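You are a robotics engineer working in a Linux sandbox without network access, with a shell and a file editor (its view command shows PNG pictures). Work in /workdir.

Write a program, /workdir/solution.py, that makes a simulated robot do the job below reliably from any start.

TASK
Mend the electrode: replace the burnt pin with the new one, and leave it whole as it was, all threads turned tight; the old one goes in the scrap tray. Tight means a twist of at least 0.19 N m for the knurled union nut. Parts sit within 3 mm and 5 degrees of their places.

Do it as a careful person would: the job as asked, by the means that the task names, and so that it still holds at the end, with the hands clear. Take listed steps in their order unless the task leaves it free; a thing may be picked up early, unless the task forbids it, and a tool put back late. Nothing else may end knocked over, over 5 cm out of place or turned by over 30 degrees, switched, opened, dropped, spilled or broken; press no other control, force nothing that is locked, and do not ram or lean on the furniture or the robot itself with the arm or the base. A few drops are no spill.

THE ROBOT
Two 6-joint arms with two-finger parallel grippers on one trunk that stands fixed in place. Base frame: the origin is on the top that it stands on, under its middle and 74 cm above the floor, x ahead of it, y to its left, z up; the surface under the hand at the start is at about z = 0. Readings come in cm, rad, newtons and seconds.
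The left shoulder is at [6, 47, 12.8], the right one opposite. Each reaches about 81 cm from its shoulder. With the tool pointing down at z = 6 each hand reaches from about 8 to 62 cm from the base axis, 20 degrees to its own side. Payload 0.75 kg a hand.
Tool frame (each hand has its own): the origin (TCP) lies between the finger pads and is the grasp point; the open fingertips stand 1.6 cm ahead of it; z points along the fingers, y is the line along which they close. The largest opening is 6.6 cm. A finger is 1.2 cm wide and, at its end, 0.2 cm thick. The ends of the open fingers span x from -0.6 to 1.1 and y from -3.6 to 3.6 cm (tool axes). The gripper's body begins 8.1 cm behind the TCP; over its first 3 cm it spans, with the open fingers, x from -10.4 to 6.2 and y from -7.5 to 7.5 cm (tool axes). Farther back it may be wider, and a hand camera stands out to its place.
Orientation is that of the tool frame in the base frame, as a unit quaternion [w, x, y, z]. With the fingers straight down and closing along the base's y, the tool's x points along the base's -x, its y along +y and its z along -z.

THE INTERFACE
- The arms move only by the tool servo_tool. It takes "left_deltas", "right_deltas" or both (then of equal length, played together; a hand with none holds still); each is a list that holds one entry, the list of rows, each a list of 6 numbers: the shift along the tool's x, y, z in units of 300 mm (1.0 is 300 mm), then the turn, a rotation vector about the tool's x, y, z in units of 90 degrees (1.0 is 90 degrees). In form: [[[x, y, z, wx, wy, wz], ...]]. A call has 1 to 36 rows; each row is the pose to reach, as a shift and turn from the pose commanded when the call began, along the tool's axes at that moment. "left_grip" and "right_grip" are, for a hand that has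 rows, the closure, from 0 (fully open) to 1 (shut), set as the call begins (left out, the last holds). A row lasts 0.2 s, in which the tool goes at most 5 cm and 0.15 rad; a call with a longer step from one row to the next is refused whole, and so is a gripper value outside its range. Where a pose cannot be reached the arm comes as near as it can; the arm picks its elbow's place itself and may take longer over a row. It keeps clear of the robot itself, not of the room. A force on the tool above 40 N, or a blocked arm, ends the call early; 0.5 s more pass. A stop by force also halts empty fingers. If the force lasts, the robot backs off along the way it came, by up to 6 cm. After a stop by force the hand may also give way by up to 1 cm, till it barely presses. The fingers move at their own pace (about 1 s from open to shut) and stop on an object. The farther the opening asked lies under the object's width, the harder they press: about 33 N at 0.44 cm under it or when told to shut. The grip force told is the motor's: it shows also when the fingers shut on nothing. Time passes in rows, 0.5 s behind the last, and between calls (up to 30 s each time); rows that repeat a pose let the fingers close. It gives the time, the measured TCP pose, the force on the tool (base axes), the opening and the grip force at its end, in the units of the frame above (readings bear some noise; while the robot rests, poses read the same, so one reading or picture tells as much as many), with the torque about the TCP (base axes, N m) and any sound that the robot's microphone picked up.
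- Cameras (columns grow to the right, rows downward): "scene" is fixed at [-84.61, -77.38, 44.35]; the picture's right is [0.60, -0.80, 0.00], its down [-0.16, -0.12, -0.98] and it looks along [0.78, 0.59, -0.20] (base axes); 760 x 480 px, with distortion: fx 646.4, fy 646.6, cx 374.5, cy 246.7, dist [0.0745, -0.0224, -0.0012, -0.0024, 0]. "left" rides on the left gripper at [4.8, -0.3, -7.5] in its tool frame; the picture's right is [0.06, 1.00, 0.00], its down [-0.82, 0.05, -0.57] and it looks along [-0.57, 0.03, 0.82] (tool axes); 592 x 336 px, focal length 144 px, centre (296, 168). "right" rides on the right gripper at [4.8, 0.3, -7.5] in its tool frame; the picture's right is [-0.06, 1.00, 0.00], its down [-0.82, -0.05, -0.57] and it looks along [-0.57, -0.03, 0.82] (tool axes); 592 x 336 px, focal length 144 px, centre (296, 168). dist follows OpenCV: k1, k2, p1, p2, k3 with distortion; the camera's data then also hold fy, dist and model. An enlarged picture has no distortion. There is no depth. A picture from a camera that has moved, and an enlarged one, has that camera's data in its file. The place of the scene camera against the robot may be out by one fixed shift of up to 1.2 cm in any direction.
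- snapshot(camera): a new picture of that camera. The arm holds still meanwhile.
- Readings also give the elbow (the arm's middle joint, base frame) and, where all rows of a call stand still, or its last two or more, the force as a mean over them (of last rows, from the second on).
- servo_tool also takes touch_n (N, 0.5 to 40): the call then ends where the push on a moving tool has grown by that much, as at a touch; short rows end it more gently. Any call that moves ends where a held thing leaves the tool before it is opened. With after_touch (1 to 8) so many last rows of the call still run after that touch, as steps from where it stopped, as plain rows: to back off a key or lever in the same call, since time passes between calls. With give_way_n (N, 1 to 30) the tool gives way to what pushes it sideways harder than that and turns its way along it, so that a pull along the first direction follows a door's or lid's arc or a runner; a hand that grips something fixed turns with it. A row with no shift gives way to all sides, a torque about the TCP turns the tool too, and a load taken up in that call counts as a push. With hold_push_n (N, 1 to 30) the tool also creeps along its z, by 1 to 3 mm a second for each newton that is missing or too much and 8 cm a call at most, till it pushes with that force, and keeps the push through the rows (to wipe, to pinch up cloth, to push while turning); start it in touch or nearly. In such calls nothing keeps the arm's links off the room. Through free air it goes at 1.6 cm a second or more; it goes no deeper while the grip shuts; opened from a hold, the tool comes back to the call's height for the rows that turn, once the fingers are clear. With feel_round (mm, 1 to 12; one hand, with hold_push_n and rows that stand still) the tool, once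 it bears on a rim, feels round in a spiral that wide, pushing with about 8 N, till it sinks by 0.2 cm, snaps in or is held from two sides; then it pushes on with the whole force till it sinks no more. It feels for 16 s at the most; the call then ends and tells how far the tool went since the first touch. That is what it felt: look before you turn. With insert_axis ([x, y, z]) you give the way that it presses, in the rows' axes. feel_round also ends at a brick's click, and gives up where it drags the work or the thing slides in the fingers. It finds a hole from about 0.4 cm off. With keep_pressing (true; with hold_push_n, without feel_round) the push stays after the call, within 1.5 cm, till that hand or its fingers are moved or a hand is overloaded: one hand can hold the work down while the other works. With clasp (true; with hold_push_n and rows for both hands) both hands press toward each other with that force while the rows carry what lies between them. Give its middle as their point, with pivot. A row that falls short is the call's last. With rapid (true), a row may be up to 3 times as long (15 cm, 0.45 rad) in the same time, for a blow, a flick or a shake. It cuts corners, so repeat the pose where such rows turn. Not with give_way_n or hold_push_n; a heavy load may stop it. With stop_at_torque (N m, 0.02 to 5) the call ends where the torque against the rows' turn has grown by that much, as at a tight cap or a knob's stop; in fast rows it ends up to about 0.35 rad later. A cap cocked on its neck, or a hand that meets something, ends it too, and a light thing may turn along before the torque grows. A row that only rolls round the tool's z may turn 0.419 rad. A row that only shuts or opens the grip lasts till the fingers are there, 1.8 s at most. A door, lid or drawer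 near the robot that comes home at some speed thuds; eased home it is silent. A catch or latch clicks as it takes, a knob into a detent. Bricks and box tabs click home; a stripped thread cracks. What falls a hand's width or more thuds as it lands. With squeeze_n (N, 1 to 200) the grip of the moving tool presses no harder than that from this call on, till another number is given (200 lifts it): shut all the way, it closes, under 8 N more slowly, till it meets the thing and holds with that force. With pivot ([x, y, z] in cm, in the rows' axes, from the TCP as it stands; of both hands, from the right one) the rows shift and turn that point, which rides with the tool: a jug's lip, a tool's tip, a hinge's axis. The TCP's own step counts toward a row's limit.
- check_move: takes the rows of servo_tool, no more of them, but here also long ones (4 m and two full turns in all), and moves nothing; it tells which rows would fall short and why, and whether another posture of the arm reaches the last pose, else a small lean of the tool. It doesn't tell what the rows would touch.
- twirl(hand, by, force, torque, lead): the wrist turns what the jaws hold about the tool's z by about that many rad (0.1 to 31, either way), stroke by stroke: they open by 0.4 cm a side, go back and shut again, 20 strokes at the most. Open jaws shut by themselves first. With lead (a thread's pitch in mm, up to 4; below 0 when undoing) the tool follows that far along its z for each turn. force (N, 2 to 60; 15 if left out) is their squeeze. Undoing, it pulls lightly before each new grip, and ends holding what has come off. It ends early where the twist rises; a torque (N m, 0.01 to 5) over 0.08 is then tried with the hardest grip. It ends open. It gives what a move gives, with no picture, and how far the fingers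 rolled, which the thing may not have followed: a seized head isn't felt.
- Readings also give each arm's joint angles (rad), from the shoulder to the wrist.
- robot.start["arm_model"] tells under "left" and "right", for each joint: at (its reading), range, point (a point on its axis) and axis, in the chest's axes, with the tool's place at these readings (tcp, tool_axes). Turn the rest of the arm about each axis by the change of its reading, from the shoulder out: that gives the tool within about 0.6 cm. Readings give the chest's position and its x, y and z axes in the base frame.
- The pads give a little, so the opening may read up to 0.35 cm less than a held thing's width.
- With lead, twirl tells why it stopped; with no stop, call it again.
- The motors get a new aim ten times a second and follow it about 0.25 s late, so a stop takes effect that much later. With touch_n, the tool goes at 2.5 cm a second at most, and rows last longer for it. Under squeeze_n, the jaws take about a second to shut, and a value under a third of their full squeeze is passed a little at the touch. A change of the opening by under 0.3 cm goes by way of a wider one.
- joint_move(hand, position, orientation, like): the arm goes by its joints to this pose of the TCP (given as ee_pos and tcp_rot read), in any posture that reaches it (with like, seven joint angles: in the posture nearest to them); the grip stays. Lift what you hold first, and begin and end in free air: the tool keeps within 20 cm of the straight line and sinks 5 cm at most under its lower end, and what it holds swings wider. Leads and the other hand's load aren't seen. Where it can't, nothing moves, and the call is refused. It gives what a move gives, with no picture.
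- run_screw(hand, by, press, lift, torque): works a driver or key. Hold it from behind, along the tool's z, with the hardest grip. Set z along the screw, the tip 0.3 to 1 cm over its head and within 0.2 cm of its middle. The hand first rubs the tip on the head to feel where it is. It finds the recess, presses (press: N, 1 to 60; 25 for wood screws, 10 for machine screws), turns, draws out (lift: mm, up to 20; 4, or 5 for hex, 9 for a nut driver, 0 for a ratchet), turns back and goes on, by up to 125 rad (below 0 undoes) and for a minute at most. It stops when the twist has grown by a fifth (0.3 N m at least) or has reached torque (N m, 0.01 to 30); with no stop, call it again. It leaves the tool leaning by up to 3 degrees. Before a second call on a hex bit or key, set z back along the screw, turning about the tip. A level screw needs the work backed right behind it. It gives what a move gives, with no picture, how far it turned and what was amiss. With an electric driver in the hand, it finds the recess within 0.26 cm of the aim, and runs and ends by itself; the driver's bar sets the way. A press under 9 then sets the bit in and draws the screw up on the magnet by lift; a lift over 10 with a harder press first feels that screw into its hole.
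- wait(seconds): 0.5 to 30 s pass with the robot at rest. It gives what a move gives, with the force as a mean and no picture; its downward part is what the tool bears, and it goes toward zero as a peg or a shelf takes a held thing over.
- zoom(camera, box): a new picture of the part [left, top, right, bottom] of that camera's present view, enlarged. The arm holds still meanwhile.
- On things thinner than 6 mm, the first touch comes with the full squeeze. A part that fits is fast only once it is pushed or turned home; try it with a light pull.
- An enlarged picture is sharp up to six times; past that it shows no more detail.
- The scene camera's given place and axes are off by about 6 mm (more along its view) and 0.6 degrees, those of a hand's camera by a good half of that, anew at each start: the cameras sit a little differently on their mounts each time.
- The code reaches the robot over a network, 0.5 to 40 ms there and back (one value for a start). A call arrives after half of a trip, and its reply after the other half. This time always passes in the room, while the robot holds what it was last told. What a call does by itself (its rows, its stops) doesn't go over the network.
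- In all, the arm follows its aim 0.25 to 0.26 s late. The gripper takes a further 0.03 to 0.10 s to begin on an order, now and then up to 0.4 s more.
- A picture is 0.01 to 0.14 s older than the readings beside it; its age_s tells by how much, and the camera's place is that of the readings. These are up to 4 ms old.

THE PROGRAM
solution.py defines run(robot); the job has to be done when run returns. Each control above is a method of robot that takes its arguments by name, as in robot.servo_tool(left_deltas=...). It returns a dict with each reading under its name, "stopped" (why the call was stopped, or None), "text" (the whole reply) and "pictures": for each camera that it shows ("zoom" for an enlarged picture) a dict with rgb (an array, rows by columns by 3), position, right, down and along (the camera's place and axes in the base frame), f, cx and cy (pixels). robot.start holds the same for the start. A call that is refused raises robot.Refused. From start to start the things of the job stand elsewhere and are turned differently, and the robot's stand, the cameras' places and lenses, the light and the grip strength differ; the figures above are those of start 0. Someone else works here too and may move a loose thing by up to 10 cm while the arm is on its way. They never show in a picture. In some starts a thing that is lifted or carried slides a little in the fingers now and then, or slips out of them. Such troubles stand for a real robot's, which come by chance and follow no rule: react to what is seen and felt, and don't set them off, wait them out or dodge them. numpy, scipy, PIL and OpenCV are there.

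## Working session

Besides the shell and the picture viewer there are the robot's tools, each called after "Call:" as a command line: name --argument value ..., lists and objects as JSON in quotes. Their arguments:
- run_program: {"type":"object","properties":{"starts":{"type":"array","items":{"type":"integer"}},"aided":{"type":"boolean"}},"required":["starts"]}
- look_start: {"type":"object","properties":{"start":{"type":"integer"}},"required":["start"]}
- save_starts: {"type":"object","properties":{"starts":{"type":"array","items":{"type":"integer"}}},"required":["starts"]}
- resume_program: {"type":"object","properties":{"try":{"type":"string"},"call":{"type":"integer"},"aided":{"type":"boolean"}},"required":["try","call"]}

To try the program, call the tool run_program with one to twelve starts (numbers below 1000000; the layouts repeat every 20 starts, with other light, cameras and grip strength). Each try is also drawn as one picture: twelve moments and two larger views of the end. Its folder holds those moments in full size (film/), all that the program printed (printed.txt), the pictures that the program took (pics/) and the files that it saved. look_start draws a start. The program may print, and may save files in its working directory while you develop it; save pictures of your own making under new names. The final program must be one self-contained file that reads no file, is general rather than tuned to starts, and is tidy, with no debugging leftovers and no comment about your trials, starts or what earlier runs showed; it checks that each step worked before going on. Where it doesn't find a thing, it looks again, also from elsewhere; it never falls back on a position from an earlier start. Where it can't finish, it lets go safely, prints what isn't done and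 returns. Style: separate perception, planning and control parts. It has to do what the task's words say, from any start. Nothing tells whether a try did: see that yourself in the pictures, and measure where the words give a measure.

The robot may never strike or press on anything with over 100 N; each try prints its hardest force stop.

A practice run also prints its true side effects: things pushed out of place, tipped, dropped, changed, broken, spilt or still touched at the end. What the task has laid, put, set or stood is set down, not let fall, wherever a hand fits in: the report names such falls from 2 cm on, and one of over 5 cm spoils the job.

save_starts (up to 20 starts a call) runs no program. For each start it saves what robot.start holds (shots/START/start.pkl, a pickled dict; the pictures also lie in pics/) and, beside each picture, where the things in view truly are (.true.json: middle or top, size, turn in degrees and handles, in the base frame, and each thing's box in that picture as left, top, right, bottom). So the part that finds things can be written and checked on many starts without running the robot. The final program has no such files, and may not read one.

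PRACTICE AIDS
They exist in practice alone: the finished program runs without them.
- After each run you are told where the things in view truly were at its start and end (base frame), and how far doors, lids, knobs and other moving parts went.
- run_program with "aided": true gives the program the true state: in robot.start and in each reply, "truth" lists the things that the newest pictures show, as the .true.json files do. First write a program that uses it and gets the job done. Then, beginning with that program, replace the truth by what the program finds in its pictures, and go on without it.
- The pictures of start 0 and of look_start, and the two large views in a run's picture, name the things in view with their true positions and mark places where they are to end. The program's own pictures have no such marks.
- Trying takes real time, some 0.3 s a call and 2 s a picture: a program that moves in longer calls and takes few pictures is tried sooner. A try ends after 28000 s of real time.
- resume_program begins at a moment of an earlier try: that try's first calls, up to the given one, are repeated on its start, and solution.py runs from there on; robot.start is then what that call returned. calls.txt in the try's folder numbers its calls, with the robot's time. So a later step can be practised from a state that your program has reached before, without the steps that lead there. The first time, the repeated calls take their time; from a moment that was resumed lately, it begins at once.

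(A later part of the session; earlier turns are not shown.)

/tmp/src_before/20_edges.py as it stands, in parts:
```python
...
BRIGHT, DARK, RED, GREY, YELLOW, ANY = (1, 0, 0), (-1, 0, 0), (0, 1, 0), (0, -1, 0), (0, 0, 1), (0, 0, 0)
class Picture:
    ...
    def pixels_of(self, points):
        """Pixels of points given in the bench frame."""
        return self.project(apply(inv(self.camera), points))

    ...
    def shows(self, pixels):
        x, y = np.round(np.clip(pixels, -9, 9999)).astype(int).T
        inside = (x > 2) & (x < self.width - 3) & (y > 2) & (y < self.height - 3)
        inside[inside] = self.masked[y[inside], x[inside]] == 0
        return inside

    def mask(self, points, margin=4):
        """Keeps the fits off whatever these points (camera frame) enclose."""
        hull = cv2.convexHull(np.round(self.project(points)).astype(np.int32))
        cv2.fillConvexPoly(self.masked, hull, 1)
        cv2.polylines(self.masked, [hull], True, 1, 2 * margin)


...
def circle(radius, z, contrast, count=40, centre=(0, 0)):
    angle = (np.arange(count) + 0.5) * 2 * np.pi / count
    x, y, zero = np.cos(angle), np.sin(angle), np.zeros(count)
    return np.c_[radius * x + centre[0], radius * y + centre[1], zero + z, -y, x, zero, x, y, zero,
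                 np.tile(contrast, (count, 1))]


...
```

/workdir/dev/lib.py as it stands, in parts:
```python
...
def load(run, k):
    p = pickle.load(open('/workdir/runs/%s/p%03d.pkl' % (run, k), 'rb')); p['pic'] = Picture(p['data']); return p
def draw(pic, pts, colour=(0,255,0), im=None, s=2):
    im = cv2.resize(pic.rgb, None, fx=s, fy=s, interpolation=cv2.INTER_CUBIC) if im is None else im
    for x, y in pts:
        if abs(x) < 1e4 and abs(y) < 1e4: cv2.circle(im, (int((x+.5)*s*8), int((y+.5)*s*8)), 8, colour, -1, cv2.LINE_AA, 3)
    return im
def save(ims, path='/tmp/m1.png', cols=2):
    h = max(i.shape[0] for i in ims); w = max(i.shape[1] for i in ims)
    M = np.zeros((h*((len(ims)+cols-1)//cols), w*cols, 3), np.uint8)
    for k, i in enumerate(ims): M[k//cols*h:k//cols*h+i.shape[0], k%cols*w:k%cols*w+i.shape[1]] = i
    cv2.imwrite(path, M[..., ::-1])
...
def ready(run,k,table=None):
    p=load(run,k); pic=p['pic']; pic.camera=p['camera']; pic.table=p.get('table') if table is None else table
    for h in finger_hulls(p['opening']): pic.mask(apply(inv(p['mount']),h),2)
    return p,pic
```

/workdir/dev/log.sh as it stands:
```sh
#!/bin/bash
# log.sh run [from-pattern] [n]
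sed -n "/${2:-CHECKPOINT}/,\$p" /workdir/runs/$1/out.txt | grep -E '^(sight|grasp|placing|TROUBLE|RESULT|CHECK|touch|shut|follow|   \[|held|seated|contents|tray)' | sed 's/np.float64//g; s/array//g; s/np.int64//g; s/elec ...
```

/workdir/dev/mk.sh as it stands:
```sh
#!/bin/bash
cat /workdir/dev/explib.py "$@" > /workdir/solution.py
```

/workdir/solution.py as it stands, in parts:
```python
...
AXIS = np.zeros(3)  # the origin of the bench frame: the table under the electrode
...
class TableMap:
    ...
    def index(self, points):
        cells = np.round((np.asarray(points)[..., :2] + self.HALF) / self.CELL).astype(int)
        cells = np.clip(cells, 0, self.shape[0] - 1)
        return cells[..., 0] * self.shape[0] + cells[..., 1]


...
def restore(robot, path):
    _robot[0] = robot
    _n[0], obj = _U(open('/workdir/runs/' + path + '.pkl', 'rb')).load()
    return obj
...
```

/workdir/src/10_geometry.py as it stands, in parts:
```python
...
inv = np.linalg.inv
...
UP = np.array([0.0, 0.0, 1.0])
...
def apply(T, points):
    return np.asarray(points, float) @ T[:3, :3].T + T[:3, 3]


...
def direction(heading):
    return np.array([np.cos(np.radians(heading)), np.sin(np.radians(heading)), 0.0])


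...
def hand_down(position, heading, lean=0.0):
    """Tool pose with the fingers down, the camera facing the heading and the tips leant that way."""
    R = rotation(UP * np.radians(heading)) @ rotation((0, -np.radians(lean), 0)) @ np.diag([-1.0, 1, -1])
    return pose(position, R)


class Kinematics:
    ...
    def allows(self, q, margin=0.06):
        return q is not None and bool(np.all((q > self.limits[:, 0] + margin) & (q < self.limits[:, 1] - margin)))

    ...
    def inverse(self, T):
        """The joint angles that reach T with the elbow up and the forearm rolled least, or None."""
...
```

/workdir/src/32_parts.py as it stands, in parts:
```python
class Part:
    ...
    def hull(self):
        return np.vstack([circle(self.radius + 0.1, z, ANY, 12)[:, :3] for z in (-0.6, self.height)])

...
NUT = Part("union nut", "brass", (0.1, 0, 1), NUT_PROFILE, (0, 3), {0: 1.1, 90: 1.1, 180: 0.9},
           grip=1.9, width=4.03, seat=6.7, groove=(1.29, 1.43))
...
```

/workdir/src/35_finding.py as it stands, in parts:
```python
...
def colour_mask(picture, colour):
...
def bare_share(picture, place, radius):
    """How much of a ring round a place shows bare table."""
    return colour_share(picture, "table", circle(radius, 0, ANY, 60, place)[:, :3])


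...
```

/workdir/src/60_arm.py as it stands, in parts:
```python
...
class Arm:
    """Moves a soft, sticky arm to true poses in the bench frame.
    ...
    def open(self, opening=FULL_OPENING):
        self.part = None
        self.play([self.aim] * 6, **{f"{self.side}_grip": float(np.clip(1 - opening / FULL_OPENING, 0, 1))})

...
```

```bash
cd /workdir && for s in 120 122; do echo == $s; dev/log.sh 025_start$s CHECKPOINT 110; done
```

```text
== 120
CHECKPOINT 93 dropped nut
   [96 servo_tool] None | right hand out of reach, approached as far as the arm can: row 4 (row 4: the arm would meet the robot's body; short by 0.8 cm and 0.0 rad)
TROUBLE the right arm fell short of its goal 233.8
   [99 servo_tool] None | right hand out of reach, approached as far as the arm can: row 4 (row 4: the arm would meet the robot's body; short by 1.2 cm and 0.017 rad)
TROUBLE the right arm fell short of its goal 236.8
   [102 servo_tool] None | right hand out of reach, approached as far as the arm can: row 4 (row 4: the arm would meet the robot's body; short by 1.4 cm and 0.017 rad)
TROUBLE the right arm fell short of its goal 239.5
   [105 servo_tool] None | right hand out of reach, approached as far as the arm can: row 4 (row 4: the arm would meet the robot's body; short by 1.1 cm and 0.017 rad)
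TROUBLE the right arm fell short of its goal 242.2
   [108 servo_tool] None | right hand out of reach, approached as far as the arm can: row 4 (row 4: the arm would meet the robot's body; short by 1.4 cm and 0.017 rad)
TROUBLE the right arm fell short of its goal 245.0
   [111 servo_tool] None | right hand out of reach, approached as far as the arm can: row 4 (row 4: the arm would meet the robot's body; short by 1.1 cm and 0.017 rad)
TROUBLE the right arm fell short of its goal 247.7
   [114 servo_tool] None | right hand out of reach, approached as far as the arm can: row 4 (row 4: the arm would meet the robot's body; short by 1.4 cm and 0.017 rad)
TROUBLE the right arm fell short of its goal 250.4
   [117 servo_tool] None | right hand out of reach, approached as far as the arm can: row 4 (row 4: the arm would meet the robot's body; short by 1.1 cm and 0.0 rad)
TROUBLE the right arm fell short of its goal 253.1
RESULT nut False 23 ([-2.9, -10.9, 1.0], 0)
shut 2.28
   [134 servo_tool] None | heard: thud
seated head [-0.01 -0.03  7.32] 0.513
CHECKPOINT 140 dropped head
sight head (([-8.8 , -6.04,  0.34]), 36, (0.93))
grasp 2.597 [-9.11 -6.81  2.96] turn -34.529 lean 0.0 open 6.6
placing 0 -35 0 inf None
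placing 0 -35 0 inf None
placing 0 -35 0 -8.925 [ 16. -25.   0.]
follow head [-8.75 -6.05  0.39] 0.85 0.888
follow head [-8.71 -6.03  0.29] 0.841 0.87
shut 2.31
placing 0 -35 0 -8.925 [ 16. -25.   0.]
placing 0 -35 0 -8.704 [ 18. -27.   0.]
placing 0 -35 0 -8.659 [ 19. -27.   0.]
held head 0.974 0.957 [0.  0.  0.2]
sight head (([ 19.17, -26.94,   0.  ]), 0, (0.89))
grasp 0.286 [ 19.35 -26.85   2.9 ] turn 0.01 lean 0.0 open 6.6
follow head [ 19.21 -26.96   0.01] 0.721 0.912
follow head [ 19.25 -26.92  -0.  ] 0.712 0.911
shut 2.31
placing 0 0 0 -8.938 [  7. -17.   0.]
held head 0.844 0.883 [0.  0.  0.2]
sight head (([  7.04, -17.07,  -0.  ]), 0, (0.92))
RESULT head True 98 ([14.9, -27.1, 1.4], 0)
shut 0.85
seated burnt pin [-0.02  0.    5.74] 0.508
CHECKPOINT 225 dropped burnt pin
tray [-0.29 22.62  0.  ] (([ 0.52, 22.75,  0.  ]), True)
contents 0.0
sight burnt pin (([-8.09, -4.55, -0.01]), 0, (0.8))
grasp 0.414 [-8.11 -4.42  4.44] turn -0.005 lean 12.0 open 6.6
follow burnt pin [-8.1  -4.52 -0.01] 0.99 0.84
follow burnt pin [-8.08 -4.5  -0.04] 0.99 0.847
shut 0.85
held burnt pin 1.0 0.98 [0.  0.  0.2]
tray [ 0.52 22.75  0.  ] (([ 0.49, 22.76,  0.  ]), True)
contents 6.002
RESULT burnt pin True 61 ([8.9, 10.5, 1.1], 95)
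sight new pin (([10.21, -8.77,  0.01]), 0, (0.87))
grasp 2.271 [10.01 -8.79  4.41] turn 119.677 lean 0.0 open 6.6
follow new pin [10.17 -8.8   0.07] 0.847 0.82
follow new pin [10.18 -8.81  0.07] 0.912 0.776
shut 0.85
   [282 servo_tool] None | heard: thud
seated new pin [0.01 0.   5.91] 0.205
CHECKPOINT 288 dropped new pin
sight new pin (([ 7.29, -2.97,  0.94]), 95, (0.95))
grasp 6.786 [ 9.67 -3.51  1.75] turn 97.143 lean 0.0 open 6.6
placing 95 0 -155.0 -8.569 [ 18. -29.   0.]
follow new pin [ 7.26 -3.01  0.9 ] 0.954 0.908
follow new pin [ 7.27 -3.    0.91] 0.964 0.865
touch 0.193
shut 0.85
placing 95 0 155.0 -8.832 [ 16. -25.   0.]
held new pin 1.0 1.0 [0.   0.   0.35]
sight new pin (([ 13.3 , -25.26,   0.99]), 95, (0.94))
grasp 2.985 [ 16.91 -24.7    1.55] turn -23.882 lean -35.0 open 6.6
placing 0 53 0 -8.414 [ 26. -25.   0.]
follow new pin [ 13.26 -25.32   0.95] 0.978 0.828
follow new pin [ 13.26 -25.34   0.95] 0.968 0.805
touch 0.247
shut 0.85
placing 0 53 0 -8.414 [ 26. -25.   0.]
held new pin 1.0 1.0 [0.   0.   0.35]
   [337 servo_tool] None | right hand out of reach, approached as far as the arm can: row 18 (row 18: the arm can't take that pose from this posture; short by 0.4 cm and 
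TROUBLE the right arm fell short of its goal 661.4
placing 0 53 0 -8.414 [ 26. -25.   0.]
held new pin 1.0 1.0 [0.   0.   0.35]
sight new pin (([ 26.06, -25.  ,   0.  ]), 0, (0.87))
grasp 0.214 [ 26.24 -24.92   4.4 ] turn -0.003 lean 0.0 open 6.6
follow new pin [ 26.02 -25.02   0.07] 0.884 0.958
follow new pin [ 26.04 -25.04   0.06] 0.93 0.957
shut 0.85
placing 0 0 0 -8.992 [ 16. -24.   0.]
held new pin 0.944 0.93 [0.   0.   0.35]
sight new pin (([ 16.01, -23.95,   0.01]), 0, (0.83))
RESULT new pin True 178 ([23.8, -34.0, 2.9], 0)
== 122
CHECKPOINT 85 dropped nut
sight nut (([15.98,  1.5 , -0.01]), 0, (0.89))
grasp 4.5 [15.67  1.52  2.1 ] turn -60.336 lean 36.0 open 6.6
placing 0 36 0 inf None
placing 0 36 0 inf None
placing 0 36 0 inf None
placing 0 36 0 inf None
placing 0 36 0 inf None
placing 0 36 0 inf None
placing 0 36 0 inf None
placing 0 36 0 inf None
TROUBLE there is no room on the table 271.0
sight nut (([15.96,  1.49, -0.01]), 0, (0.88))
grasp 4.5 [15.66  1.5   2.11] turn -60.336 lean 36.0 open 6.6
placing 0 36 0 inf None
placing 0 36 0 inf None
placing 0 36 0 inf None
placing 0 36 0 inf None
placing 0 36 0 inf None
placing 0 36 0 inf None
placing 0 36 0 inf None
placing 0 36 0 inf None
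TROUBLE there is no room on the table 335.2
sight nut (([15.97,  1.48, -0.01]), 0, (0.9))
grasp 4.5 [15.67  1.49  2.11] turn -60.335 lean 36.0 open 6.6
placing 0 36 0 inf None
placing 0 36 0 inf None
placing 0 36 0 inf None
placing 0 36 0 inf None
placing 0 36 0 inf None
placing 0 36 0 inf None
placing 0 36 0 inf None
placing 0 36 0 inf None
TROUBLE there is no room on the table 399.4
sight nut (([15.98,  1.49, -0.01]), 0, (0.89))
grasp 4.5 [15.68  1.5   2.11] turn -60.335 lean 36.0 open 6.6
placing 0 36 0 inf None
placing 0 36 0 inf None
placing 0 36 0 inf None
placing 0 36 0 inf None
placing 0 36 0 inf None
placing 0 36 0 inf None
placing 0 36 0 inf None
placing 0 36 0 inf None
TROUBLE there is no room on the table 462.6
sight nut (([15.95,  1.49, -0.01]), 0, (0.9))
grasp 4.5 [15.65  1.5   2.1 ] turn -60.336 lean 36.0 open 6.6
placing 0 36 0 inf None
placing 0 36 0 inf None
placing 0 36 0 inf None
placing 0 36 0 inf None
placing 0 36 0 inf None
placing 0 36 0 inf None
placing 0 36 0 inf None
placing 0 36 0 inf None
TROUBLE there is no room on the table 525.5
sight nut (([15.97,  1.51, -0.01]), 0, (0.92))
grasp 4.5 [15.66  1.52  2.1 ] turn -60.337 lean 36.0 open 6.6
placing 0 36 0 inf None
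placing 0 36 0 inf None
placing 0 36 0 inf None
placing 0 36 0 inf None
placing 0 36 0 inf None
placing 0 36 0 inf None
placing 0 36 0 inf None
placing 0 36 0 inf None
TROUBLE there is no room on the table 589.6
sight nut (([15.96,  1.51, -0.  ]), 0, (0.88))
grasp 4.5 [15.65  1.52  2.11] turn -60.337 lean 36.0 open 6.6
placing 0 36 0 inf None
placing 0 36 0 inf None
placing 0 36 0 inf None
placing 0 36 0 inf None
placing 0 36 0 inf None
placing 0 36 0 inf None
placing 0 36 0 inf None
placing 0 36 0 inf None
TROUBLE there is no room on the table 656.8
sight nut (([15.96,  1.5 , -0.01]), 0, (0.89))
grasp 4.5 [15.66  1.51  2.1 ] turn -60.337 lean 36.0 open 6.6
placing 0 36 0 inf None
placing 0 36 0 inf None
placing 0 36 0 inf None
placing 0 36 0 inf None
placing 0 36 0 inf None
placing 0 36 0 inf None
placing 0 36 0 inf None
placing 0 36 0 inf None
TROUBLE there is no room on the table 724.6
RESULT nut False 508 ([28.9, -7.6, 1.0], 0)
shut 2.31
seated head [-0.05 -0.01  6.96] 0.469
CHECKPOINT 290 dropped head
sight head (([7.65, 3.07, 2.71]), 180, (0.93))
grasp 6.441 [7.14 3.46 2.8 ] turn 74.171 lean -18.0 open 6.6
placing 100 53 -0.201 -7.3 [ 30. -40.   0.]
follow head [7.46 3.22 2.71] 0.959 0.915
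   [302 servo_tool] stopped in row 7 (right hand): the force on the tool passed its limit at 43 N (the readings are from after the stop); the commanded pose is now the me
TROUBLE the right arm was stopped: stopped in row 7 (right hand): the force on the tool passed its limit at 43 N (the readings are from after the stop); the commanded pos
sight head (([7.59, 3.12, 2.71]), 180, (0.94))
grasp 6.51 [6.96 3.03 2.8 ] turn 119.249 lean -18.0 open 6.6
placing 100 53 -0.221 -7.3 [ 30. -40.   0.]
follow head [7.45 3.29 2.72] 0.969 0.88
follow head [7.41 3.32 2.73] 0.978 0.881
shut 2.85
placing 100 53 -0.26 -7.3 [ 30. -40.   0.]
held head 0.988 0.961 [0.  0.  0.2]
   [323 servo_tool] None | right hand out of reach, approached as far as the arm can: row 17 (row 17: the arm can't take that pose from this posture; short by 0.3 cm and 
TROUBLE the right arm fell short of its goal 844.2
placing 100 53 -0.26 -7.762 [ 27. -35.   0.]
```

```bash
cd /workdir && for s in 122; do echo == $s; dev/log.sh 025_start$s 'CHECKPOINT 290' 70 | uniq; done; grep -n -B12 -A3 '302 servo' runs/025_start122/out.txt | cut -c1-220; grep -h 'out of reach' runs/025_start12[2-8]/out.txt | cut -c1-260
```

```text
== 122
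CHECKPOINT 290 dropped head
sight head (([7.65, 3.07, 2.71]), 180, (0.93))
grasp 6.441 [7.14 3.46 2.8 ] turn 74.171 lean -18.0 open 6.6
placing 100 53 -0.201 -7.3 [ 30. -40.   0.]
follow head [7.46 3.22 2.71] 0.959 0.915
   [302 servo_tool] stopped in row 7 (right hand): the force on the tool passed its limit at 43 N (the readings are from after the stop); the commanded pose is now the me
TROUBLE the right arm was stopped: stopped in row 7 (right hand): the force on the tool passed its limit at 43 N (the readings are from after the stop); the commanded pos
sight head (([7.59, 3.12, 2.71]), 180, (0.94))
grasp 6.51 [6.96 3.03 2.8 ] turn 119.249 lean -18.0 open 6.6
placing 100 53 -0.221 -7.3 [ 30. -40.   0.]
follow head [7.45 3.29 2.72] 0.969 0.88
follow head [7.41 3.32 2.73] 0.978 0.881
shut 2.85
placing 100 53 -0.26 -7.3 [ 30. -40.   0.]
held head 0.988 0.961 [0.  0.  0.2]
   [323 servo_tool] None | right hand out of reach, approached as far as the arm can: row 17 (row 17: the arm can't take that pose from this posture; short by 0.3 cm and 
TROUBLE the right arm fell short of its goal 844.2
placing 100 53 -0.26 -7.762 [ 27. -35.   0.]
held head 0.894 0.896 [0.  0.  0.2]
   [329 servo_tool] None | right hand out of reach, approached as far as the arm can: row 17 (row 17: the arm can't take that pose from this posture; short by 0.5 cm and 
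TROUBLE the right arm fell short of its goal 857.0
placing 100 53 -0.26 -7.65 [ 28. -36.   0.]
held head 0.942 0.923 [0.  0.  0.2]
sight head (([ 26.71, -37.02,   1.22]), 100, (0.87))
grasp 2.907 [ 29.73 -36.77   1.55] turn 5.286 lean -35.0 open 6.6
placing 0 53 0 -9.023 [-10.  -3.   0.]
follow head [ 26.63 -36.92   0.8 ] 0.988 0.973
follow head [ 26.61 -36.91   0.83] 1.0 0.967
touch -0.529
shut 2.31
placing 0 53 0 -9.023 [-10.  -3.   0.]
held head 1.0 1.0 [0.   0.   0.35]
sight head (([-9.36, -3.58,  0.05]), 0, (0.92))
grasp 0.686 [-9.54 -3.49  2.95] turn 59.697 lean 0.0 open 6.6
follow head [-9.61 -3.59  0.01] 0.912 0.893
follow head [-9.7  -3.53 -0.  ] 0.902 0.89
shut 2.25
placing 0 0 0 -9.258 [ -9. -12.   0.]
held head 0.865 0.873 [0.  0.  0.2]
sight head (([ -8.75, -12.09,   0.09]), 0, (0.93))
RESULT head True 233 ([4.8, -22.6, 1.4], 0)
shut 0.87
seated burnt pin [-0.   -0.02  5.74] 0.581
CHECKPOINT 429 dropped burnt pin
tray [-3.65 22.19  0.  ] (([ 1.72, 22.81,  0.  ]), True)
contents 0.0
sight burnt pin (([11.  , -3.93,  0.73]), 95, (0.91))
grasp 0.79 [10.01 -6.63  1.96] turn 11.747 lean 24.0 open 6.6
follow burnt pin [10.68 -3.76  0.75] 0.838 0.892
follow burnt pin [10.71 -3.63  0.7 ] 0.879 0.902
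touch 0.024
shut 0.87
held burnt pin 1.0 1.0 [0.   0.   0.35]
tray [ 1.72 22.81  0.  ] (([ 1.65, 22.65,  0.  ]), True)
contents 5.445
RESULT burnt pin True 65 ([13.9, 11.2, 1.1], 95)
sight new pin None
sight new pin (([ 9.93,  1.19, -0.  ]), 0, (0.77))
grasp 2.073 [9.78 1.33 4.4 ] turn 74.73 lean 0.0 open 6.6
follow new pin [ 9.82  1.24 -0.01] 0.823 0.825
follow new pin [ 9.73  1.29 -0.09] 0.895 0.461
shut 0.87
seated new pin [-0.03  0.01  5.35] 0.319
CHECKPOINT 500 dropped new pin
sight new pin (([ 8.72, -1.56,  0.84]), 95, (0.91))
grasp 5.997 [10.51  0.75  1.89] turn -10.608 lean 12.0 open 6.6
placing 95 12 0.0 -8.432 [ 14. -33.   0.]
follow new pin [ 8.58 -1.37  0.78] 0.917 0.856
follow new pin [ 8.57 -1.36  0.77] 0.925 0.922
touch -0.052
266-  pic 106 call 294
267-   rests [(0, 0.62), (36, 0.56), (36, 0.56), (100, 0.57), (100, 0.57), (180, 0.93)]
268-sight electrode head (array([7.65, 3.07, 2.71]), 180, np.float64(0.93))
269-  pic 107 call 295
270-grasp 6.441 [7.14 3.46 2.8 ] turn 74.171 lean -18.0 open 6.6
271-placing 100 53 -0.201 -7.3 [ 30. -40.   0.]
272-glide [7.14 3.46 5.48] miss [0.04 0.27 0.26] [ 0.87  0.   -0.2 ]
273-glide [7.14 3.46 5.48] miss [ 0.03 -0.06 -0.05] [ 0.01  0.09 -0.07]
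274-  sag [-3.15 16.22  7.53  2.67 -0.73 -3.07]
275-  pic 108 call 300
276-follow electrode head [7.46 3.22 2.71] 0.959 0.915
277-glide [6.96 3.6  2.87] miss [0.23 0.45 1.99] [ 1.61 -0.38  0.57]
278:   [302 servo_tool] stopped in row 7 (right hand): the force on the tool passed its limit at 43 N (the readings are from after the stop); the commanded pose is now the measured one | stopped in row 7 (right hand): th
279-TROUBLE the right arm was stopped: stopped in row 7 (right hand): the force on the tool passed its limit at 43 N (the readings are from after the stop); the commanded pose is now the measured one 801.9
280-  pic 109 call 305
281-  pic 110 call 307
   [323 servo_tool] None | right hand out of reach, approached as far as the arm can: row 17 (row 17: the arm can't take that pose from this posture; short by 0.3 cm and 0.017 rad)
   [329 servo_tool] None | right hand out of reach, approached as far as the arm can: row 17 (row 17: the arm can't take that pose from this posture; short by 0.5 cm and 0.035 rad)
   [467 servo_tool] None | right hand out of reach, approached as far as the arm can: row 18 (row 18: the arm can't take that pose from this posture; short by 0.6 cm and 0.035 rad)
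```

```bash
cd /workdir && for s in 124 126 127; do echo == $s; dev/log.sh 025_start$s CHECKPOINT 400 | grep -v -E '^(follow|held|touch|tray|contents|seated)' | uniq | awk '!seen[substr($0,1,42)]++' | cut -c1-130; done
```

```text
== 124
CHECKPOINT 92 dropped nut
sight nut (([20.92, -2.5 ,  2.  ]), 180, (0.9))
grasp 6.63 [20.22 -3.    1.72] turn 164.71 lean -35.0 open 6.6
placing 90 53 -0.011 inf None
placing 90 53 -0.011 -7.791 [ 30. -32.   0.]
shut 4.09
placing 90 53 0.287 -8.136 [ 24. -29.   0.]
sight nut (([ 23.27, -29.16,   1.93]), 90, (0.78))
grasp 4.415 [ 25.17 -28.66   2.56] turn -0.074 lean -35.0 open 6.6
placing 0 53 0 -8.862 [15. -7.  0.]
shut 4.02
sight nut (([15.  , -7.23,  0.  ]), 0, (0.9))
grasp 0.66 [15.07 -7.04  1.9 ] turn 14.923 lean 0.0 open 6.6
shut 4.12
placing 0 0 0 -10.298 [11. -6.  0.]
sight nut (([10.93, -5.96,  0.  ]), 0, (0.92))
RESULT nut True 203 ([23.9, -15.9, 1.0], 0)
shut 2.29
CHECKPOINT 217 dropped head
sight head (([-8.84, -4.38,  0.  ]), 0, (0.93))
grasp 0.453 [-8.8  -4.18  2.9 ] turn -14.908 lean 0.0 open 6.6
shut 2.27
placing 0 0 0 -10.01 [  8. -14.   0.]
sight head (([  8.03, -14.09,   0.01]), 0, (0.93))
RESULT head True 46 ([20.9, -24.1, 1.4], 0)
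shut 0.85
CHECKPOINT 266 dropped burnt pin
sight burnt pin (([6.77, 9.82, 0.78]), 95, (0.89))
grasp 1.141 [ 3.94 11.17  1.75] turn 77.62 lean 0.0 open 3.0
shut 0.86
RESULT burnt pin True 58 ([13.6, 11.5, 1.1], 95)
sight new pin (([ -9.12, -16.69,   0.02]), 0, (0.75))
grasp 0.214 [ -9.13 -16.5    4.42] turn -0.004 lean 0.0 open 6.6
CHECKPOINT 326 dropped new pin
sight new pin (([11.76,  7.57,  0.9 ]), 95, (0.93))
grasp 5.029 [12.06 10.04  1.95] turn 15.266 lean 36.0 open 6.6
placing 95 36 0.0 inf None
TROUBLE there is no room on the table 769.3
sight new pin (([11.74,  7.55,  0.91]), 95, (0.93))
grasp 5.029 [12.04 10.02  1.95] turn 15.28 lean 36.0 open 6.6
placing 95 36 -0.0 inf None
TROUBLE there is no room on the table 851.2
sight new pin (([11.76,  7.56,  0.91]), 95, (0.93))
grasp 5.027 [12.06 10.03  1.95] turn 15.308 lean 36.0 open 6.6
TROUBLE there is no room on the table 932.7
sight new pin (([11.76,  7.55,  0.92]), 95, (0.94))
grasp 5.028 [12.06 10.02  1.95] turn 15.303 lean 36.0 open 6.6
TROUBLE there is no room on the table 1012.5
sight new pin (([11.73,  7.57,  0.91]), 95, (0.93))
grasp 5.031 [12.03 10.03  1.95] turn 15.248 lean 36.0 open 6.6
TROUBLE there is no room on the table 1092.1
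sight new pin (([11.75,  7.56,  0.92]), 95, (0.94))
grasp 5.029 [12.05 10.03  1.95] turn 15.277 lean 36.0 open 6.6
TROUBLE there is no room on the table 1171.2
sight new pin (([11.77,  7.55,  0.91]), 95, (0.93))
grasp 5.042 [12.07 10.02  1.95] turn 15.304 lean 36.0 open 6.6
TROUBLE there is no room on the table 1250.8
grasp 5.041 [12.07 10.01  1.95] turn 15.327 lean 36.0 open 6.6
TROUBLE there is no room on the table 1329.0
RESULT new pin False 642 ([25.1, 0.4, 0.7], 95)
== 126
CHECKPOINT 87 dropped nut
sight nut (([13.1 ,  7.71, -0.01]), 0, (0.92))
grasp 3.4 [12.52  7.97  1.93] turn 89.25 lean -18.0 open 6.6
placing 0 -18 0 -8.584 [ -8. -12.   0.]
shut 4.12
placing 0 -18 0 -7.98 [ -8. -12.   0.]
TROUBLE the place on the table is no longer free 264.2
placing 0 -18 0 -9.046 [  8. -19.   0.]
placing 0 -18 0 -9.255 [  7. -18.   0.]
sight nut (([  7.41, -17.83,   0.01]), 0, (0.96))
grasp 0.5 [  7.53 -17.66   1.91] turn 0.004 lean 0.0 open 6.6
placing 0 0 0 -9.577 [  8. -20.   0.]
sight nut (([  8.2 , -20.08,   0.01]), 0, (0.95))
RESULT nut True 119 ([21.3, -29.9, 1.0], 0)
shut 2.31
CHECKPOINT 182 dropped head
sight head (([-13.62,  -9.34,   2.71]), 180, (0.95))
grasp 4.633 [-13.78  -8.72   2.8 ] turn 0.0 lean -18.0 open 6.6
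placing 100 53 0.01 -7.661 [ 25. -38.   0.]
shut 2.9
placing 100 53 -0.139 -7.661 [ 25. -38.   0.]
sight head (([ 23.79, -37.94,   1.4 ]), 100, (0.88))
grasp 2.886 [ 26.81 -38.14   1.64] turn -2.309 lean -35.0 open 6.6
placing 0 53 0 -7.839 [ 24. -36.   0.]
shut 2.33
sight head (([ 23.72, -36.27,  -0.01]), 0, (0.93))
grasp 0.286 [ 23.93 -36.26   2.89] turn 0.0 lean 0.0 open 6.6
placing 0 0 0 -8.553 [ -8. -14.   0.]
sight head (([ -7.87, -14.08,   0.09]), 0, (0.94))
RESULT head True 167 ([5.2, -24.3, 1.4], 0)
shut 0.87
CHECKPOINT 300 dropped burnt pin
sight burnt pin (([9.69, 9.08, 0.79]), 95, (0.89))
grasp 0.585 [ 7.82 11.6   1.75] turn 52.703 lean 0.0 open 6.6
RESULT burnt pin True 60 ([14.1, 11.6, 1.1], 95)
sight new pin (([  8.55, -12.62,   0.03]), 0, (0.82))
grasp 0.214 [  8.65 -12.44   4.43] turn -0.012 lean 0.0 open 6.6
shut 0.85
CHECKPOINT 359 dropped new pin
sight new pin (([-15.44,  -4.11,   0.96]), 95, (0.88))
grasp 3.063 [-18.44  -2.02   1.55] turn 36.232 lean -35.0 open 6.6
placing 0 53 0 -7.728 [ 25. -37.   0.]
sight new pin (([ 24.81, -37.53,   0.02]), 0, (0.86))
grasp 0.214 [ 25.02 -37.51   4.42] turn -0.03 lean 0.0 open 6.6
placing 0 0 0 -9.243 [  8. -12.   0.]
sight new pin (([  8.14, -12.28,   0.02]), 0, (0.84))
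RESULT new pin True 120 ([21.2, -22.1, 2.9], 0)
== 127
CHECKPOINT 92 dropped nut
shut 4.1
   [99 servo_tool] stopped in row 19 (right hand): the force on the tool passed its limit at 41 N (the readings are from after the
TROUBLE the nut slipped out of the fingers 252.6
shut 4.01
shut 4.03
placing 0 1 0 -9.021 [  0. -26.   0.]
sight nut (([  0.09, -25.91,   0.01]), 0, (0.92))
grasp 0.5 [  0.15 -25.7    1.91] turn 0.007 lean 0.0 open 6.6
placing 0 0 0 -9.214 [  2. -26.   0.]
sight nut (([  2.09, -26.1 ,   0.02]), 0, (0.94))
RESULT nut True 157 ([14.7, -26.1, 1.0], 0)
shut 2.3
CHECKPOINT 188 dropped head
sight head (([10.15, -2.46,  1.47]), 100, (0.86))
grasp 6.359 [11.36 -1.05  2.1 ] turn -20.143 lean 36.0 open 6.6
placing 100 36 0.0 inf None
TROUBLE there is no room on the table 500.9
sight head (([10.16, -2.47,  1.43]), 100, (0.86))
grasp 6.398 [11.37 -1.05  2.06] turn -20.114 lean 36.0 open 6.6
placing 100 36 -0.0 inf None
TROUBLE there is no room on the table 567.2
sight head (([10.13, -2.44,  1.43]), 100, (0.86))
grasp 6.402 [11.35 -1.03  2.05] turn -20.433 lean 36.0 open 6.6
TROUBLE there is no room on the table 635.4
sight head (([10.11, -2.45,  1.44]), 100, (0.88))
grasp 6.395 [11.33 -1.04  2.06] turn -20.18 lean 36.0 open 6.6
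TROUBLE there is no room on the table 707.5
sight head (([10.11, -2.47,  1.45]), 100, (0.87))
grasp 6.384 [11.32 -1.06  2.07] turn -20.349 lean 36.0 open 6.6
TROUBLE there is no room on the table 778.8
sight head (([10.14, -2.47,  1.44]), 100, (0.87))
grasp 6.396 [11.35 -1.06  2.07] turn -20.034 lean 36.0 open 6.6
TROUBLE there is no room on the table 848.8
sight head (([10.15, -2.44,  1.46]), 100, (0.88))
grasp 6.376 [11.35 -1.03  2.08] turn -20.012 lean 36.0 open 6.6
TROUBLE there is no room on the table 918.7
sight head (([10.11, -2.45,  1.45]), 100, (0.86))
grasp 6.377 [11.32 -1.04  2.08] turn -20.17 lean 36.0 open 6.6
TROUBLE there is no room on the table 987.4
RESULT head False 547 ([23.9, -1.6, 1.3], 100)
shut 0.86
CHECKPOINT 383 dropped burnt pin
sight burnt pin (([  5.48, -11.96,   0.76]), 95, (0.91))
grasp 0.701 [  5.37 -14.39   1.75] turn 16.228 lean 0.0 open 3.0
RESULT burnt pin True 58 ([13.6, 21.8, 1.1], 95)
sight new pin (([  4.59, -19.54,   0.06]), 0, (0.85))
grasp 0.214 [  4.66 -19.35   4.46] turn -0.01 lean 0.0 open 6.6
shut 0.84
CHECKPOINT 443 dropped new pin
sight new pin (([  7.42, -20.39,   0.97]), 95, (0.96))
grasp 3.591 [  4.18 -18.7    1.55] turn 81.876 lean -35.0 open 6.6
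placing 0 53 0 -7.815 [ 23. -37.   0.]
   [467 servo_tool] None | right hand out of reach, approached as far as the arm can: row 18 (row 18: the arm can't take that pose
TROUBLE the right arm fell short of its goal 1182.9
sight new pin (([ 22.89, -36.92,   0.05]), 0, (0.9))
grasp 0.214 [ 23.07 -36.83   4.45] turn -0.037 lean 0.0 open 6.6
placing 0 0 0 -9.452 [  8. -20.   0.]
sight new pin (([  7.89, -19.91,   0.02]), 0, (0.86))
RESULT new pin True 129 ([20.6, -20.0, 2.9], 0)
```

```bash
cd /workdir && grep -h 'out of reach' runs/*/out.txt runs/*/calls.txt runs/*/printed.txt 2>/dev/null | sed 's/.*out of reach//' | cut -c1-250 | sed 's/[0-9]\+\.[0-9]\+/X/g' | sort | uniq -c | sort -rn | head -20; grep -n -B25 -A8 '\[99 servo' runs/025_start127/out.txt | cut -c1-200; cat dev/lib.py | head -50
```

```text
      9 , approached as far as the arm can: row 4 (row 4: the arm would meet the robot's body; short by X cm and X rad)
      7 , approached as far as the arm can: row 1 (row 1: the arm would meet the robot's body; short by X cm and X rad)
      2 , approached as far as the arm can: row 18 (row 18: the arm can't take that pose from this posture; short by X cm and X rad)
      2 , approached as far as the arm can: row 17 (row 17: the arm can't take that pose from this posture; short by X cm and X rad)
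      1 , approached as far as the arm can: row 6 (row 6: the arm would meet the robot's body; short by X cm and X rad)
      1 , approached as far as the arm can: row 5 (row 5: the arm would meet the robot's body; short by X cm and X rad)
54-shut 4.13
55-glide [-0.09  0.18  9.22] miss [ 0.02 -0.    0.  ] [-0.25  0.05 -0.07]
56-glide [ 0.09 -0.18  9.13] miss [-0.01  0.11 -0.02] [0.02 0.03 0.06]
57-  sag [ 3.5  21.49  7.92 -1.79 -3.5   2.57]
58-shut 4.13
59-glide [-0.09  0.18  9.19] miss [ 0.01 -0.01  0.02] [-0.09  0.09 -0.07]
60-glide [ 0.09 -0.18  9.2 ] miss [ 0.03  0.06 -0.01] [-0.1  -0.16  0.01]
61-  sag [ 3.87 23.09  5.52 -3.35 -2.    3.22]
62-shut 4.13
63-glide [-0.1   0.13 10.95] miss [-0.01 -0.25 -0.39] [-0.81  0.21  0.02]
64-glide [-0.1   0.13 10.95] miss [-0.03 -0.17 -0.12] [-0.25  0.02  0.08]
65-glide [-0.1   0.13 10.95] miss [-0.08 -0.09  0.01] [-0.11  0.07  0.03]
66-glide [-0.1   0.13 12.35] miss [-0.   -0.06 -0.07] [-0.16 -0.01  0.03]
67-   [85 servo_tool] stopped in row 9 (right hand): the held thing left the tool; the commanded pose is now the measured one | stopped in row 9 (right hand): the held thing left the tool; the command
68-TROUBLE the union nut slipped out of the fingers
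69-  pic 13 call 91
70-welder 0.966 85 [-0.01  0.05 -0.01  0.13 -0.3   0.01]
71-  pic 14 call 92
72-seated union nut [-0.02  0.03  7.29] 0.85
73-CHECKPOINT 92 dropped union nut
74-glide [ 0.09 -0.18 11.69] miss [ 0.   -0.05 -0.06] [ 0.06 -0.07 -0.04]
75-  sag [ 4.09 22.5  17.31 -2.71 -1.98  2.31]
76-glide [ 0.09 -0.18  9.19] miss [ 0.01  0.05 -0.14] [ 0.02  0.04 -0.12]
77-  sag [ 3.92 24.02 17.14 -2.35 -3.38  3.12]
78-shut 4.1
79:   [99 servo_tool] stopped in row 19 (right hand): the force on the tool passed its limit at 41 N (the readings are from after the stop); the commanded pose is now the measured one | stopped in row
80-TROUBLE the union nut slipped out of the fingers 252.6
81-  pic 15 call 103
82-welder 0.966 84 [ 0.02  0.03  0.01  0.16 -0.22 -0.03]
83-  pic 16 call 104
84-seated union nut [-0.01  0.01  7.29] 0.818
85-glide [ 0.09 -0.18 11.69] miss [ 0.7  -0.1   0.09] [-0.12 -0.62 -0.89]
86-glide [ 0.09 -0.18 11.69] miss [ 0.06 -0.05 -0.3 ] [-0.19  0.19 -0.5 ]
87-  sag [-7.55 27.56 17.88 -9.82 -3.18 14.73]
import glob, pickle, sys
for _f in sorted(glob.glob('/workdir/src/*.py')): exec(compile(open(_f).read(), _f, 'exec'))
np.set_printoptions(precision=3, suppress=True, linewidth=200)
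def debug(*a): pass
def load(run, k):
    p = pickle.load(open('/workdir/runs/%s/p%03d.pkl' % (run, k), 'rb')); p['pic'] = Picture(p['data']); return p
def draw(pic, pts, colour=(0,255,0), im=None, s=2):
    im = cv2.resize(pic.rgb, None, fx=s, fy=s, interpolation=cv2.INTER_CUBIC) if im is None else im
    for x, y in pts:
        if abs(x) < 1e4 and abs(y) < 1e4: cv2.circle(im, (int((x+.5)*s*8), int((y+.5)*s*8)), 8, colour, -1, cv2.LINE_AA, 3)
    return im
def save(ims, path='/tmp/m1.png', cols=2):
    h = max(i.shape[0] for i in ims); w = max(i.shape[1] for i in ims)
    M = np.zeros((h*((len(ims)+cols-1)//cols), w*cols, 3), np.uint8)
    for k, i in enumerate(ims): M[k//cols*h:k//cols*h+i.shape[0], k%cols*w:k%cols*w+i.shape[1]] = i
    cv2.imwrite(path, M[..., ::-1])
def tr(p,n):
    for t in p['truth'] or []:
        if t['name']==n and 'centre' in t: return np.array(t['centre'])
def ready(run,k,table=None):
    p=load(run,k); pic=p['pic']; pic.camera=p['camera']; pic.table=p.get('table') if table is None else table
    for h in finger_hulls(p['opening']): pic.mask(apply(inv(p['mount']),h),2)
    return p,pic
```

```bash
cd /workdir && cat > dev/v1.py <<'EOF'
exec(open('/workdir/dev/lib.py').read())
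import time
s = pickle.load(open('/workdir/shots/0/start.pkl','rb'))
class L: pass
l = L(); l.readings = s
arm = Arm(l, 'right'); k = arm.kinematics
print('lean', *['%6d' % r for r in range(22, 60, 4)])
t=time.time(); n=0
for lean in (-35,-25,-18,0,12,18,24,28,32,36,40,44,48,53):
    row=[]
    for r in range(22, 60, 4):
        p = k.shoulder*(1,1,0) + r*direction(45) + 2.5*UP
        q = k.inverse(hand_down(p, 45, lean)); q2 = k.inverse(hand_down(p+3*UP, 45, lean)); n+=2
        row.append('%6.2f' % (q[4] if abs(q[4])<abs(q2[4]) else q2[4]) if k.allows(q,0.1) and k.allows(q2,0.1) else '     -')
    print('%4d' % lean, *row)
print((time.time()-t)/n)
EOF
ls shots | head -3; python3 dev/v1.py
```

```text
0
1
10
lean     22     26     30     34     38     42     46     50     54     58
 -35   1.37   1.44   1.51   1.59   1.69   1.81   1.98      -      -      -
 -25   1.22   1.27   1.33   1.40   1.49   1.59   1.71   1.91      -      -
 -18   1.10   1.15   1.20   1.26   1.34   1.43   1.54   1.68      -      -
   0   0.80   0.81   0.84   0.89   0.94   1.01   1.09   1.18   1.31   1.49
  12   0.58   0.57   0.59   0.62   0.66   0.72   0.78   0.86   0.96   1.08
  18   0.46   0.44   0.45   0.47   0.51   0.57   0.63   0.70   0.79   0.90
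  24   0.33   0.30   0.30   0.32   0.36   0.41   0.47   0.54   0.62   0.72
  28   0.24   0.20   0.20   0.22   0.25   0.30   0.36   0.43   0.51   0.60
  32   0.14   0.10   0.09   0.11   0.15   0.19   0.25   0.32   0.40   0.49
  36   0.04  -0.02  -0.02  -0.00   0.03   0.08   0.14   0.21   0.28   0.37
  40  -0.08   0.07   0.03   0.02   0.04  -0.03   0.02   0.09   0.17   0.25
  44      -  -0.05  -0.09  -0.10  -0.08  -0.04   0.01  -0.02   0.05   0.14
  48      -  -0.17  -0.22  -0.22  -0.20  -0.16  -0.11  -0.05   0.02   0.02
  53      -  -0.35  -0.39  -0.39  -0.36  -0.31  -0.26  -0.20  -0.13  -0.05
0.001916433232171195
```

```bash
cd /workdir && grep -n -B8 'no longer free' runs/025_start126/out.txt | cut -c1-150; ls runs/025_start125 | grep -v pkl; cat runs/025_start125/printed.txt | tail -20; dev/log.sh 025_start125 'welder' 400 | grep -v -E '^(follow|held|touch|tray|contents|seated)' | uniq | cut -c1-130
```

```text
87-glide [12.37  7.99  2.03] miss [-0.25 -0.07 -0.3 ] [-0.39  0.27 -0.13]
88-shut 4.12
89-glide [12.37  7.99  3.53] miss [-0.19 -0.21 -0.84] [-0.86  0.39  0.  ]
90-placing 0 -18 0 -7.98 [ -8. -12.   0.]
91-  pic 20 call 107
92-  pic 21 call 108
93-held union nut 0.929 0.936 [0.  0.  0.2]
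94-  pic 22 call 111
95:TROUBLE the place on the table is no longer free 264.2
96-placing 0 -18 0 -9.046 [  8. -19.   0.]
97-  pic 23 call 114
98-  pic 24 call 115
99-held union nut 0.919 0.984 [0.   0.   0.35]
100-  pic 25 call 118
101:TROUBLE the place on the table is no longer free 272.4
calls.txt
film
film.png
out.txt
pics
printed.txt
solution.py
RESULT union nut True 122 0
RESULT electrode head True 49 0
RESULT burnt pin True 62 95
RESULT new pin True 198 0
shut 4.12
shut 4.0
   [85 servo_tool] None | heard: thud
CHECKPOINT 91 dropped nut
sight nut (([-10.49,  -4.05,   2.1 ]), 90, (0.79))
grasp 3.97 [-11.6   -5.67   2.72] turn 130.377 lean -35.0 open 6.6
placing 0 53 0 -5.482 [17.  9.  0.]
shut 4.12
placing 0 53 0 inf None
placing 0 53 0 -6.815 [12. -4.  0.]
sight nut (([11.96, -3.91,  0.01]), 0, (0.85))
grasp 0.758 [12.05 -3.73  1.91] turn 0.004 lean 0.0 open 6.6
shut 4.08
placing 0 0 0 -9.999 [11.  5.  0.]
sight nut (([11.1 ,  5.01, -0.01]), 0, (0.9))
RESULT nut True 122 ([18.9, -4.7, 1.0], 0)
shut 2.32
   [173 servo_tool] None | heard: thud
CHECKPOINT 179 dropped head
sight head (([ 9.05, -2.01, -0.  ]), 0, (0.87))
grasp 0.731 [ 9.19 -1.87  2.9 ] turn -29.852 lean 0.0 open 6.6
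shut 2.32
placing 0 0 0 -9.274 [11. -3.  0.]
sight head (([11.04, -3.11,  0.07]), 0, (0.84))
RESULT head True 49 ([19.1, -12.9, 1.4], 0)
shut 0.84
   [226 servo_tool] None | heard: thud
CHECKPOINT 232 dropped burnt pin
sight burnt pin (([ 4.59, -9.62,  0.87]), 95, (0.88))
grasp 0.438 [  2.74 -11.2    1.75] turn -36.502 lean 0.0 open 6.6
shut 0.84
RESULT burnt pin True 62 ([8.5, 11.2, 1.1], 95)
sight new pin (([ -6.76, -12.13,   0.01]), 0, (0.78))
grasp 0.214 [ -6.8  -11.94   4.41] turn -0.028 lean 0.0 open 6.6
shut 0.84
CHECKPOINT 291 dropped new pin
sight new pin (([-9.71, -5.46,  0.94]), 95, (0.95))
grasp 5.21 [-7.88 -6.58  1.72] turn 49.466 lean -18.0 open 3.0
placing 95 -18 155.0 inf None
placing 95 -18 155.0 -7.41 [ 29. -39.   0.]
shut 0.84
placing 95 -18 -155.0 -7.41 [ 29. -39.   0.]
sight new pin (([ 26.57, -39.89,   0.95]), 95, (0.94))
grasp 2.98 [ 29.98 -38.59   1.55] turn 24.425 lean -35.0 open 6.6
placing 0 53 0 -7.459 [ 28. -39.   0.]
shut 0.84
placing 0 53 0 -7.459 [ 28. -39.   0.]
sight new pin (([ 27.92, -38.97,   0.04]), 0, (0.9))
grasp 0.214 [ 28.12 -39.03   4.44] turn 0.077 lean 0.0 open 6.6
shut 0.84
placing 0 0 0 -8.815 [  8. -13.   0.]
sight new pin (([  8.  , -13.19,   0.01]), 0, (0.84))
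RESULT new pin True 198 ([16.3, -23.1, 2.9], 0)
```

View /workdir/runs/025_start125/film.png

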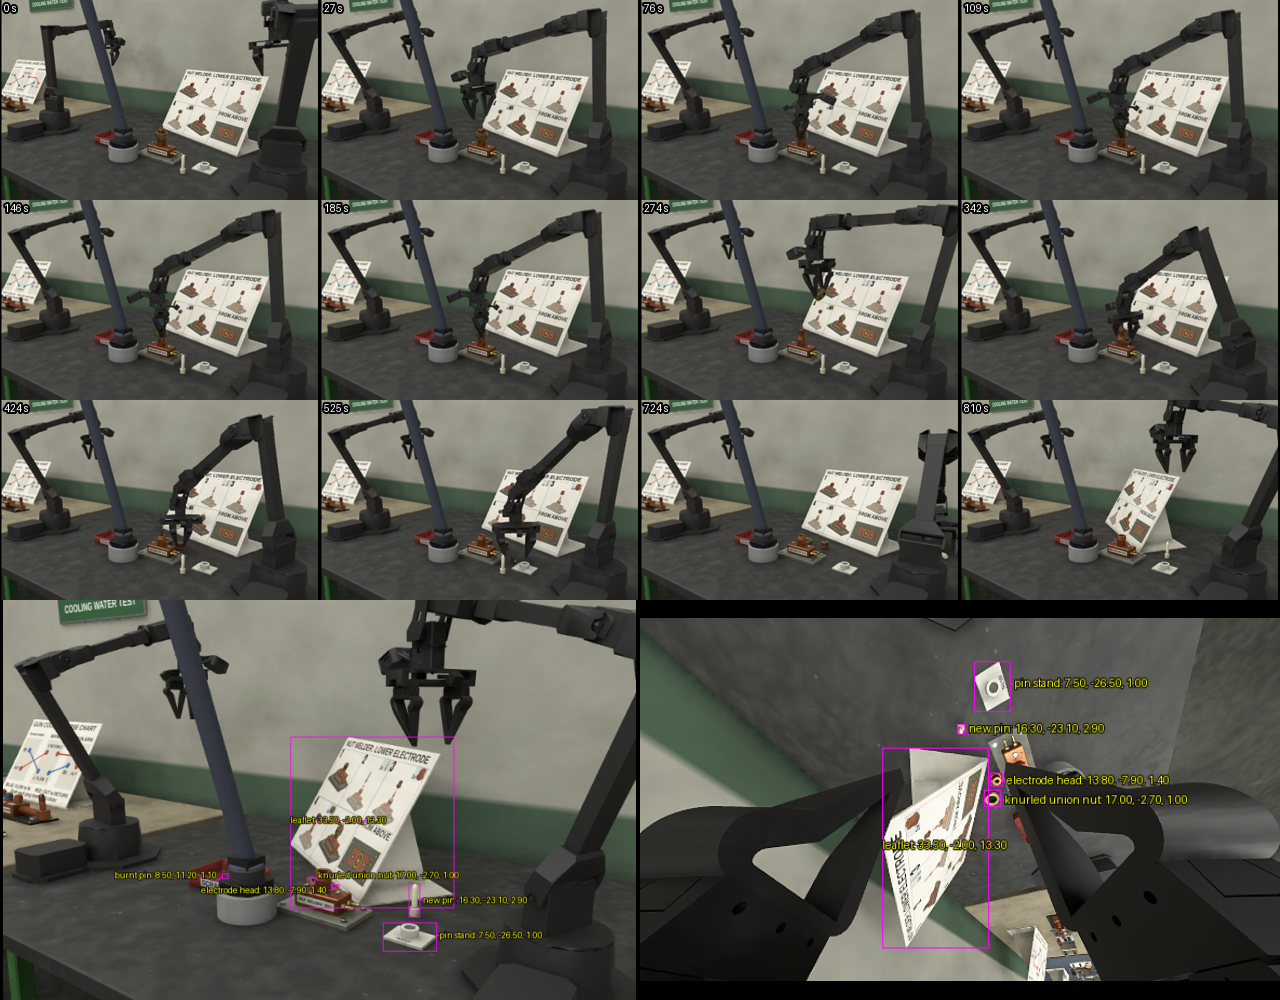

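```bash
cd /workdir && cat > dev/v2.py <<'EOF'
exec(open('/workdir/dev/lib.py').read())
ims=[]
for k,pl in ((22,(-8,-12,0)),(25,(8,-19,0))):
    p,pic=ready('025_start126',k)
    pic.mask(apply(inv(p['mount']) @ p['held'], NUT.hull()), 3)
    pts=pic.pixels_of(circle(2.6,0,ANY,60,np.array(pl))[:,:3])
    print(bare_share(pic,np.array(pl),2.6), pic.shows(pts).sum())
    ims.append(draw(pic,pts[pic.shows(pts)])[100:500,300:900]); ims.append(cv2.resize(np.dstack([colour_mask(pic,'table')*255]*3),None,fx=2,fy=2)[100:500,300:900])
save(ims)
import glob
last=None
for k in range(len(glob.glob('/workdir/runs/025_start125/p*.pkl'))):
    p=load('025_start125',k)
    for t in p['truth'] or []:
        if 'leaf' in t['name'] or 'card' in t['name']:
            c=(t['name'],tuple(t.get('centre',())),t.get('turn'))
            if c!=last: print(k,p['call'],c)
            last=c
EOF
python3 dev/v2.py
```

```text
0.0 0
0.0 0
0 3 ('leaflet', (38.1, -13.9, 13.3), None)
94 377 ('leaflet', (32.8, -1.3, 13.3), None)
97 390 ('leaflet', (33.5, -2.0, 13.3), None)
```

```bash
cd /workdir && sed -n '94,101p' runs/025_start120/calls.txt | cut -c1-250; sed -n '321,326p' runs/025_start122/calls.txt | cut -c1-250; sed -n '466,469p' runs/025_start127/calls.txt | cut -c1-250; grep -l 'row 1 (row 1' runs/*/out.txt; cat > dev/v3.py <<'EOF'
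import os,glob,sys
os.chdir('/tmp')
exec(open('/workdir/solution.py').read())
ims=[]
for f in sys.argv[1:]:
    job=restore(object(),f)
    m=job.eye.map
    r=m.room_from_tall.reshape(m.shape)
    im=np.dstack([m.bare.reshape(m.shape)*90, m.taken.reshape(m.shape)*120+(r<=0)*130, ((r<11)&(r>4.5))*150]).astype(np.uint8)
    ims.append(cv2.resize(im[::-1,::-1],None,fx=2,fy=2,interpolation=0))
    print(f, m.room_from_tall[m.index(AXIS)])
cv2.imwrite('/tmp/m1.png',np.vstack([np.hstack(ims[:3]),np.hstack(ims[3:6])]))
EOF
python3 dev/v3.py 025_start125/ck91 025_start125/ck291 025_start120/ck93 025_start122/ck290 025_start124/ck326 025_start126/ck87
```

```text
94 232.5 s servo_tool
95 232.5 s snapshot
96 233.8 s servo_tool
97 235.4 s servo_tool
98 235.4 s snapshot
99 236.8 s servo_tool
100 238.1 s servo_tool
101 238.1 s snapshot
321 839.0 s zoom
322 840.3 s servo_tool
323 844.2 s servo_tool
324 849.9 s servo_tool
325 851.6 s servo_tool
326 851.6 s snapshot
466 1178.8 s servo_tool
467 1182.9 s servo_tool
468 1188.3 s servo_tool
469 1189.5 s servo_tool
runs/024_start120/out.txt
025_start125/ck91 12.6968975
025_start125/ck291 13.082948
025_start120/ck93 15.795349
025_start122/ck290 16.79535
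025_start124/ck326 20.870546
025_start126/ck87 18.393799
```

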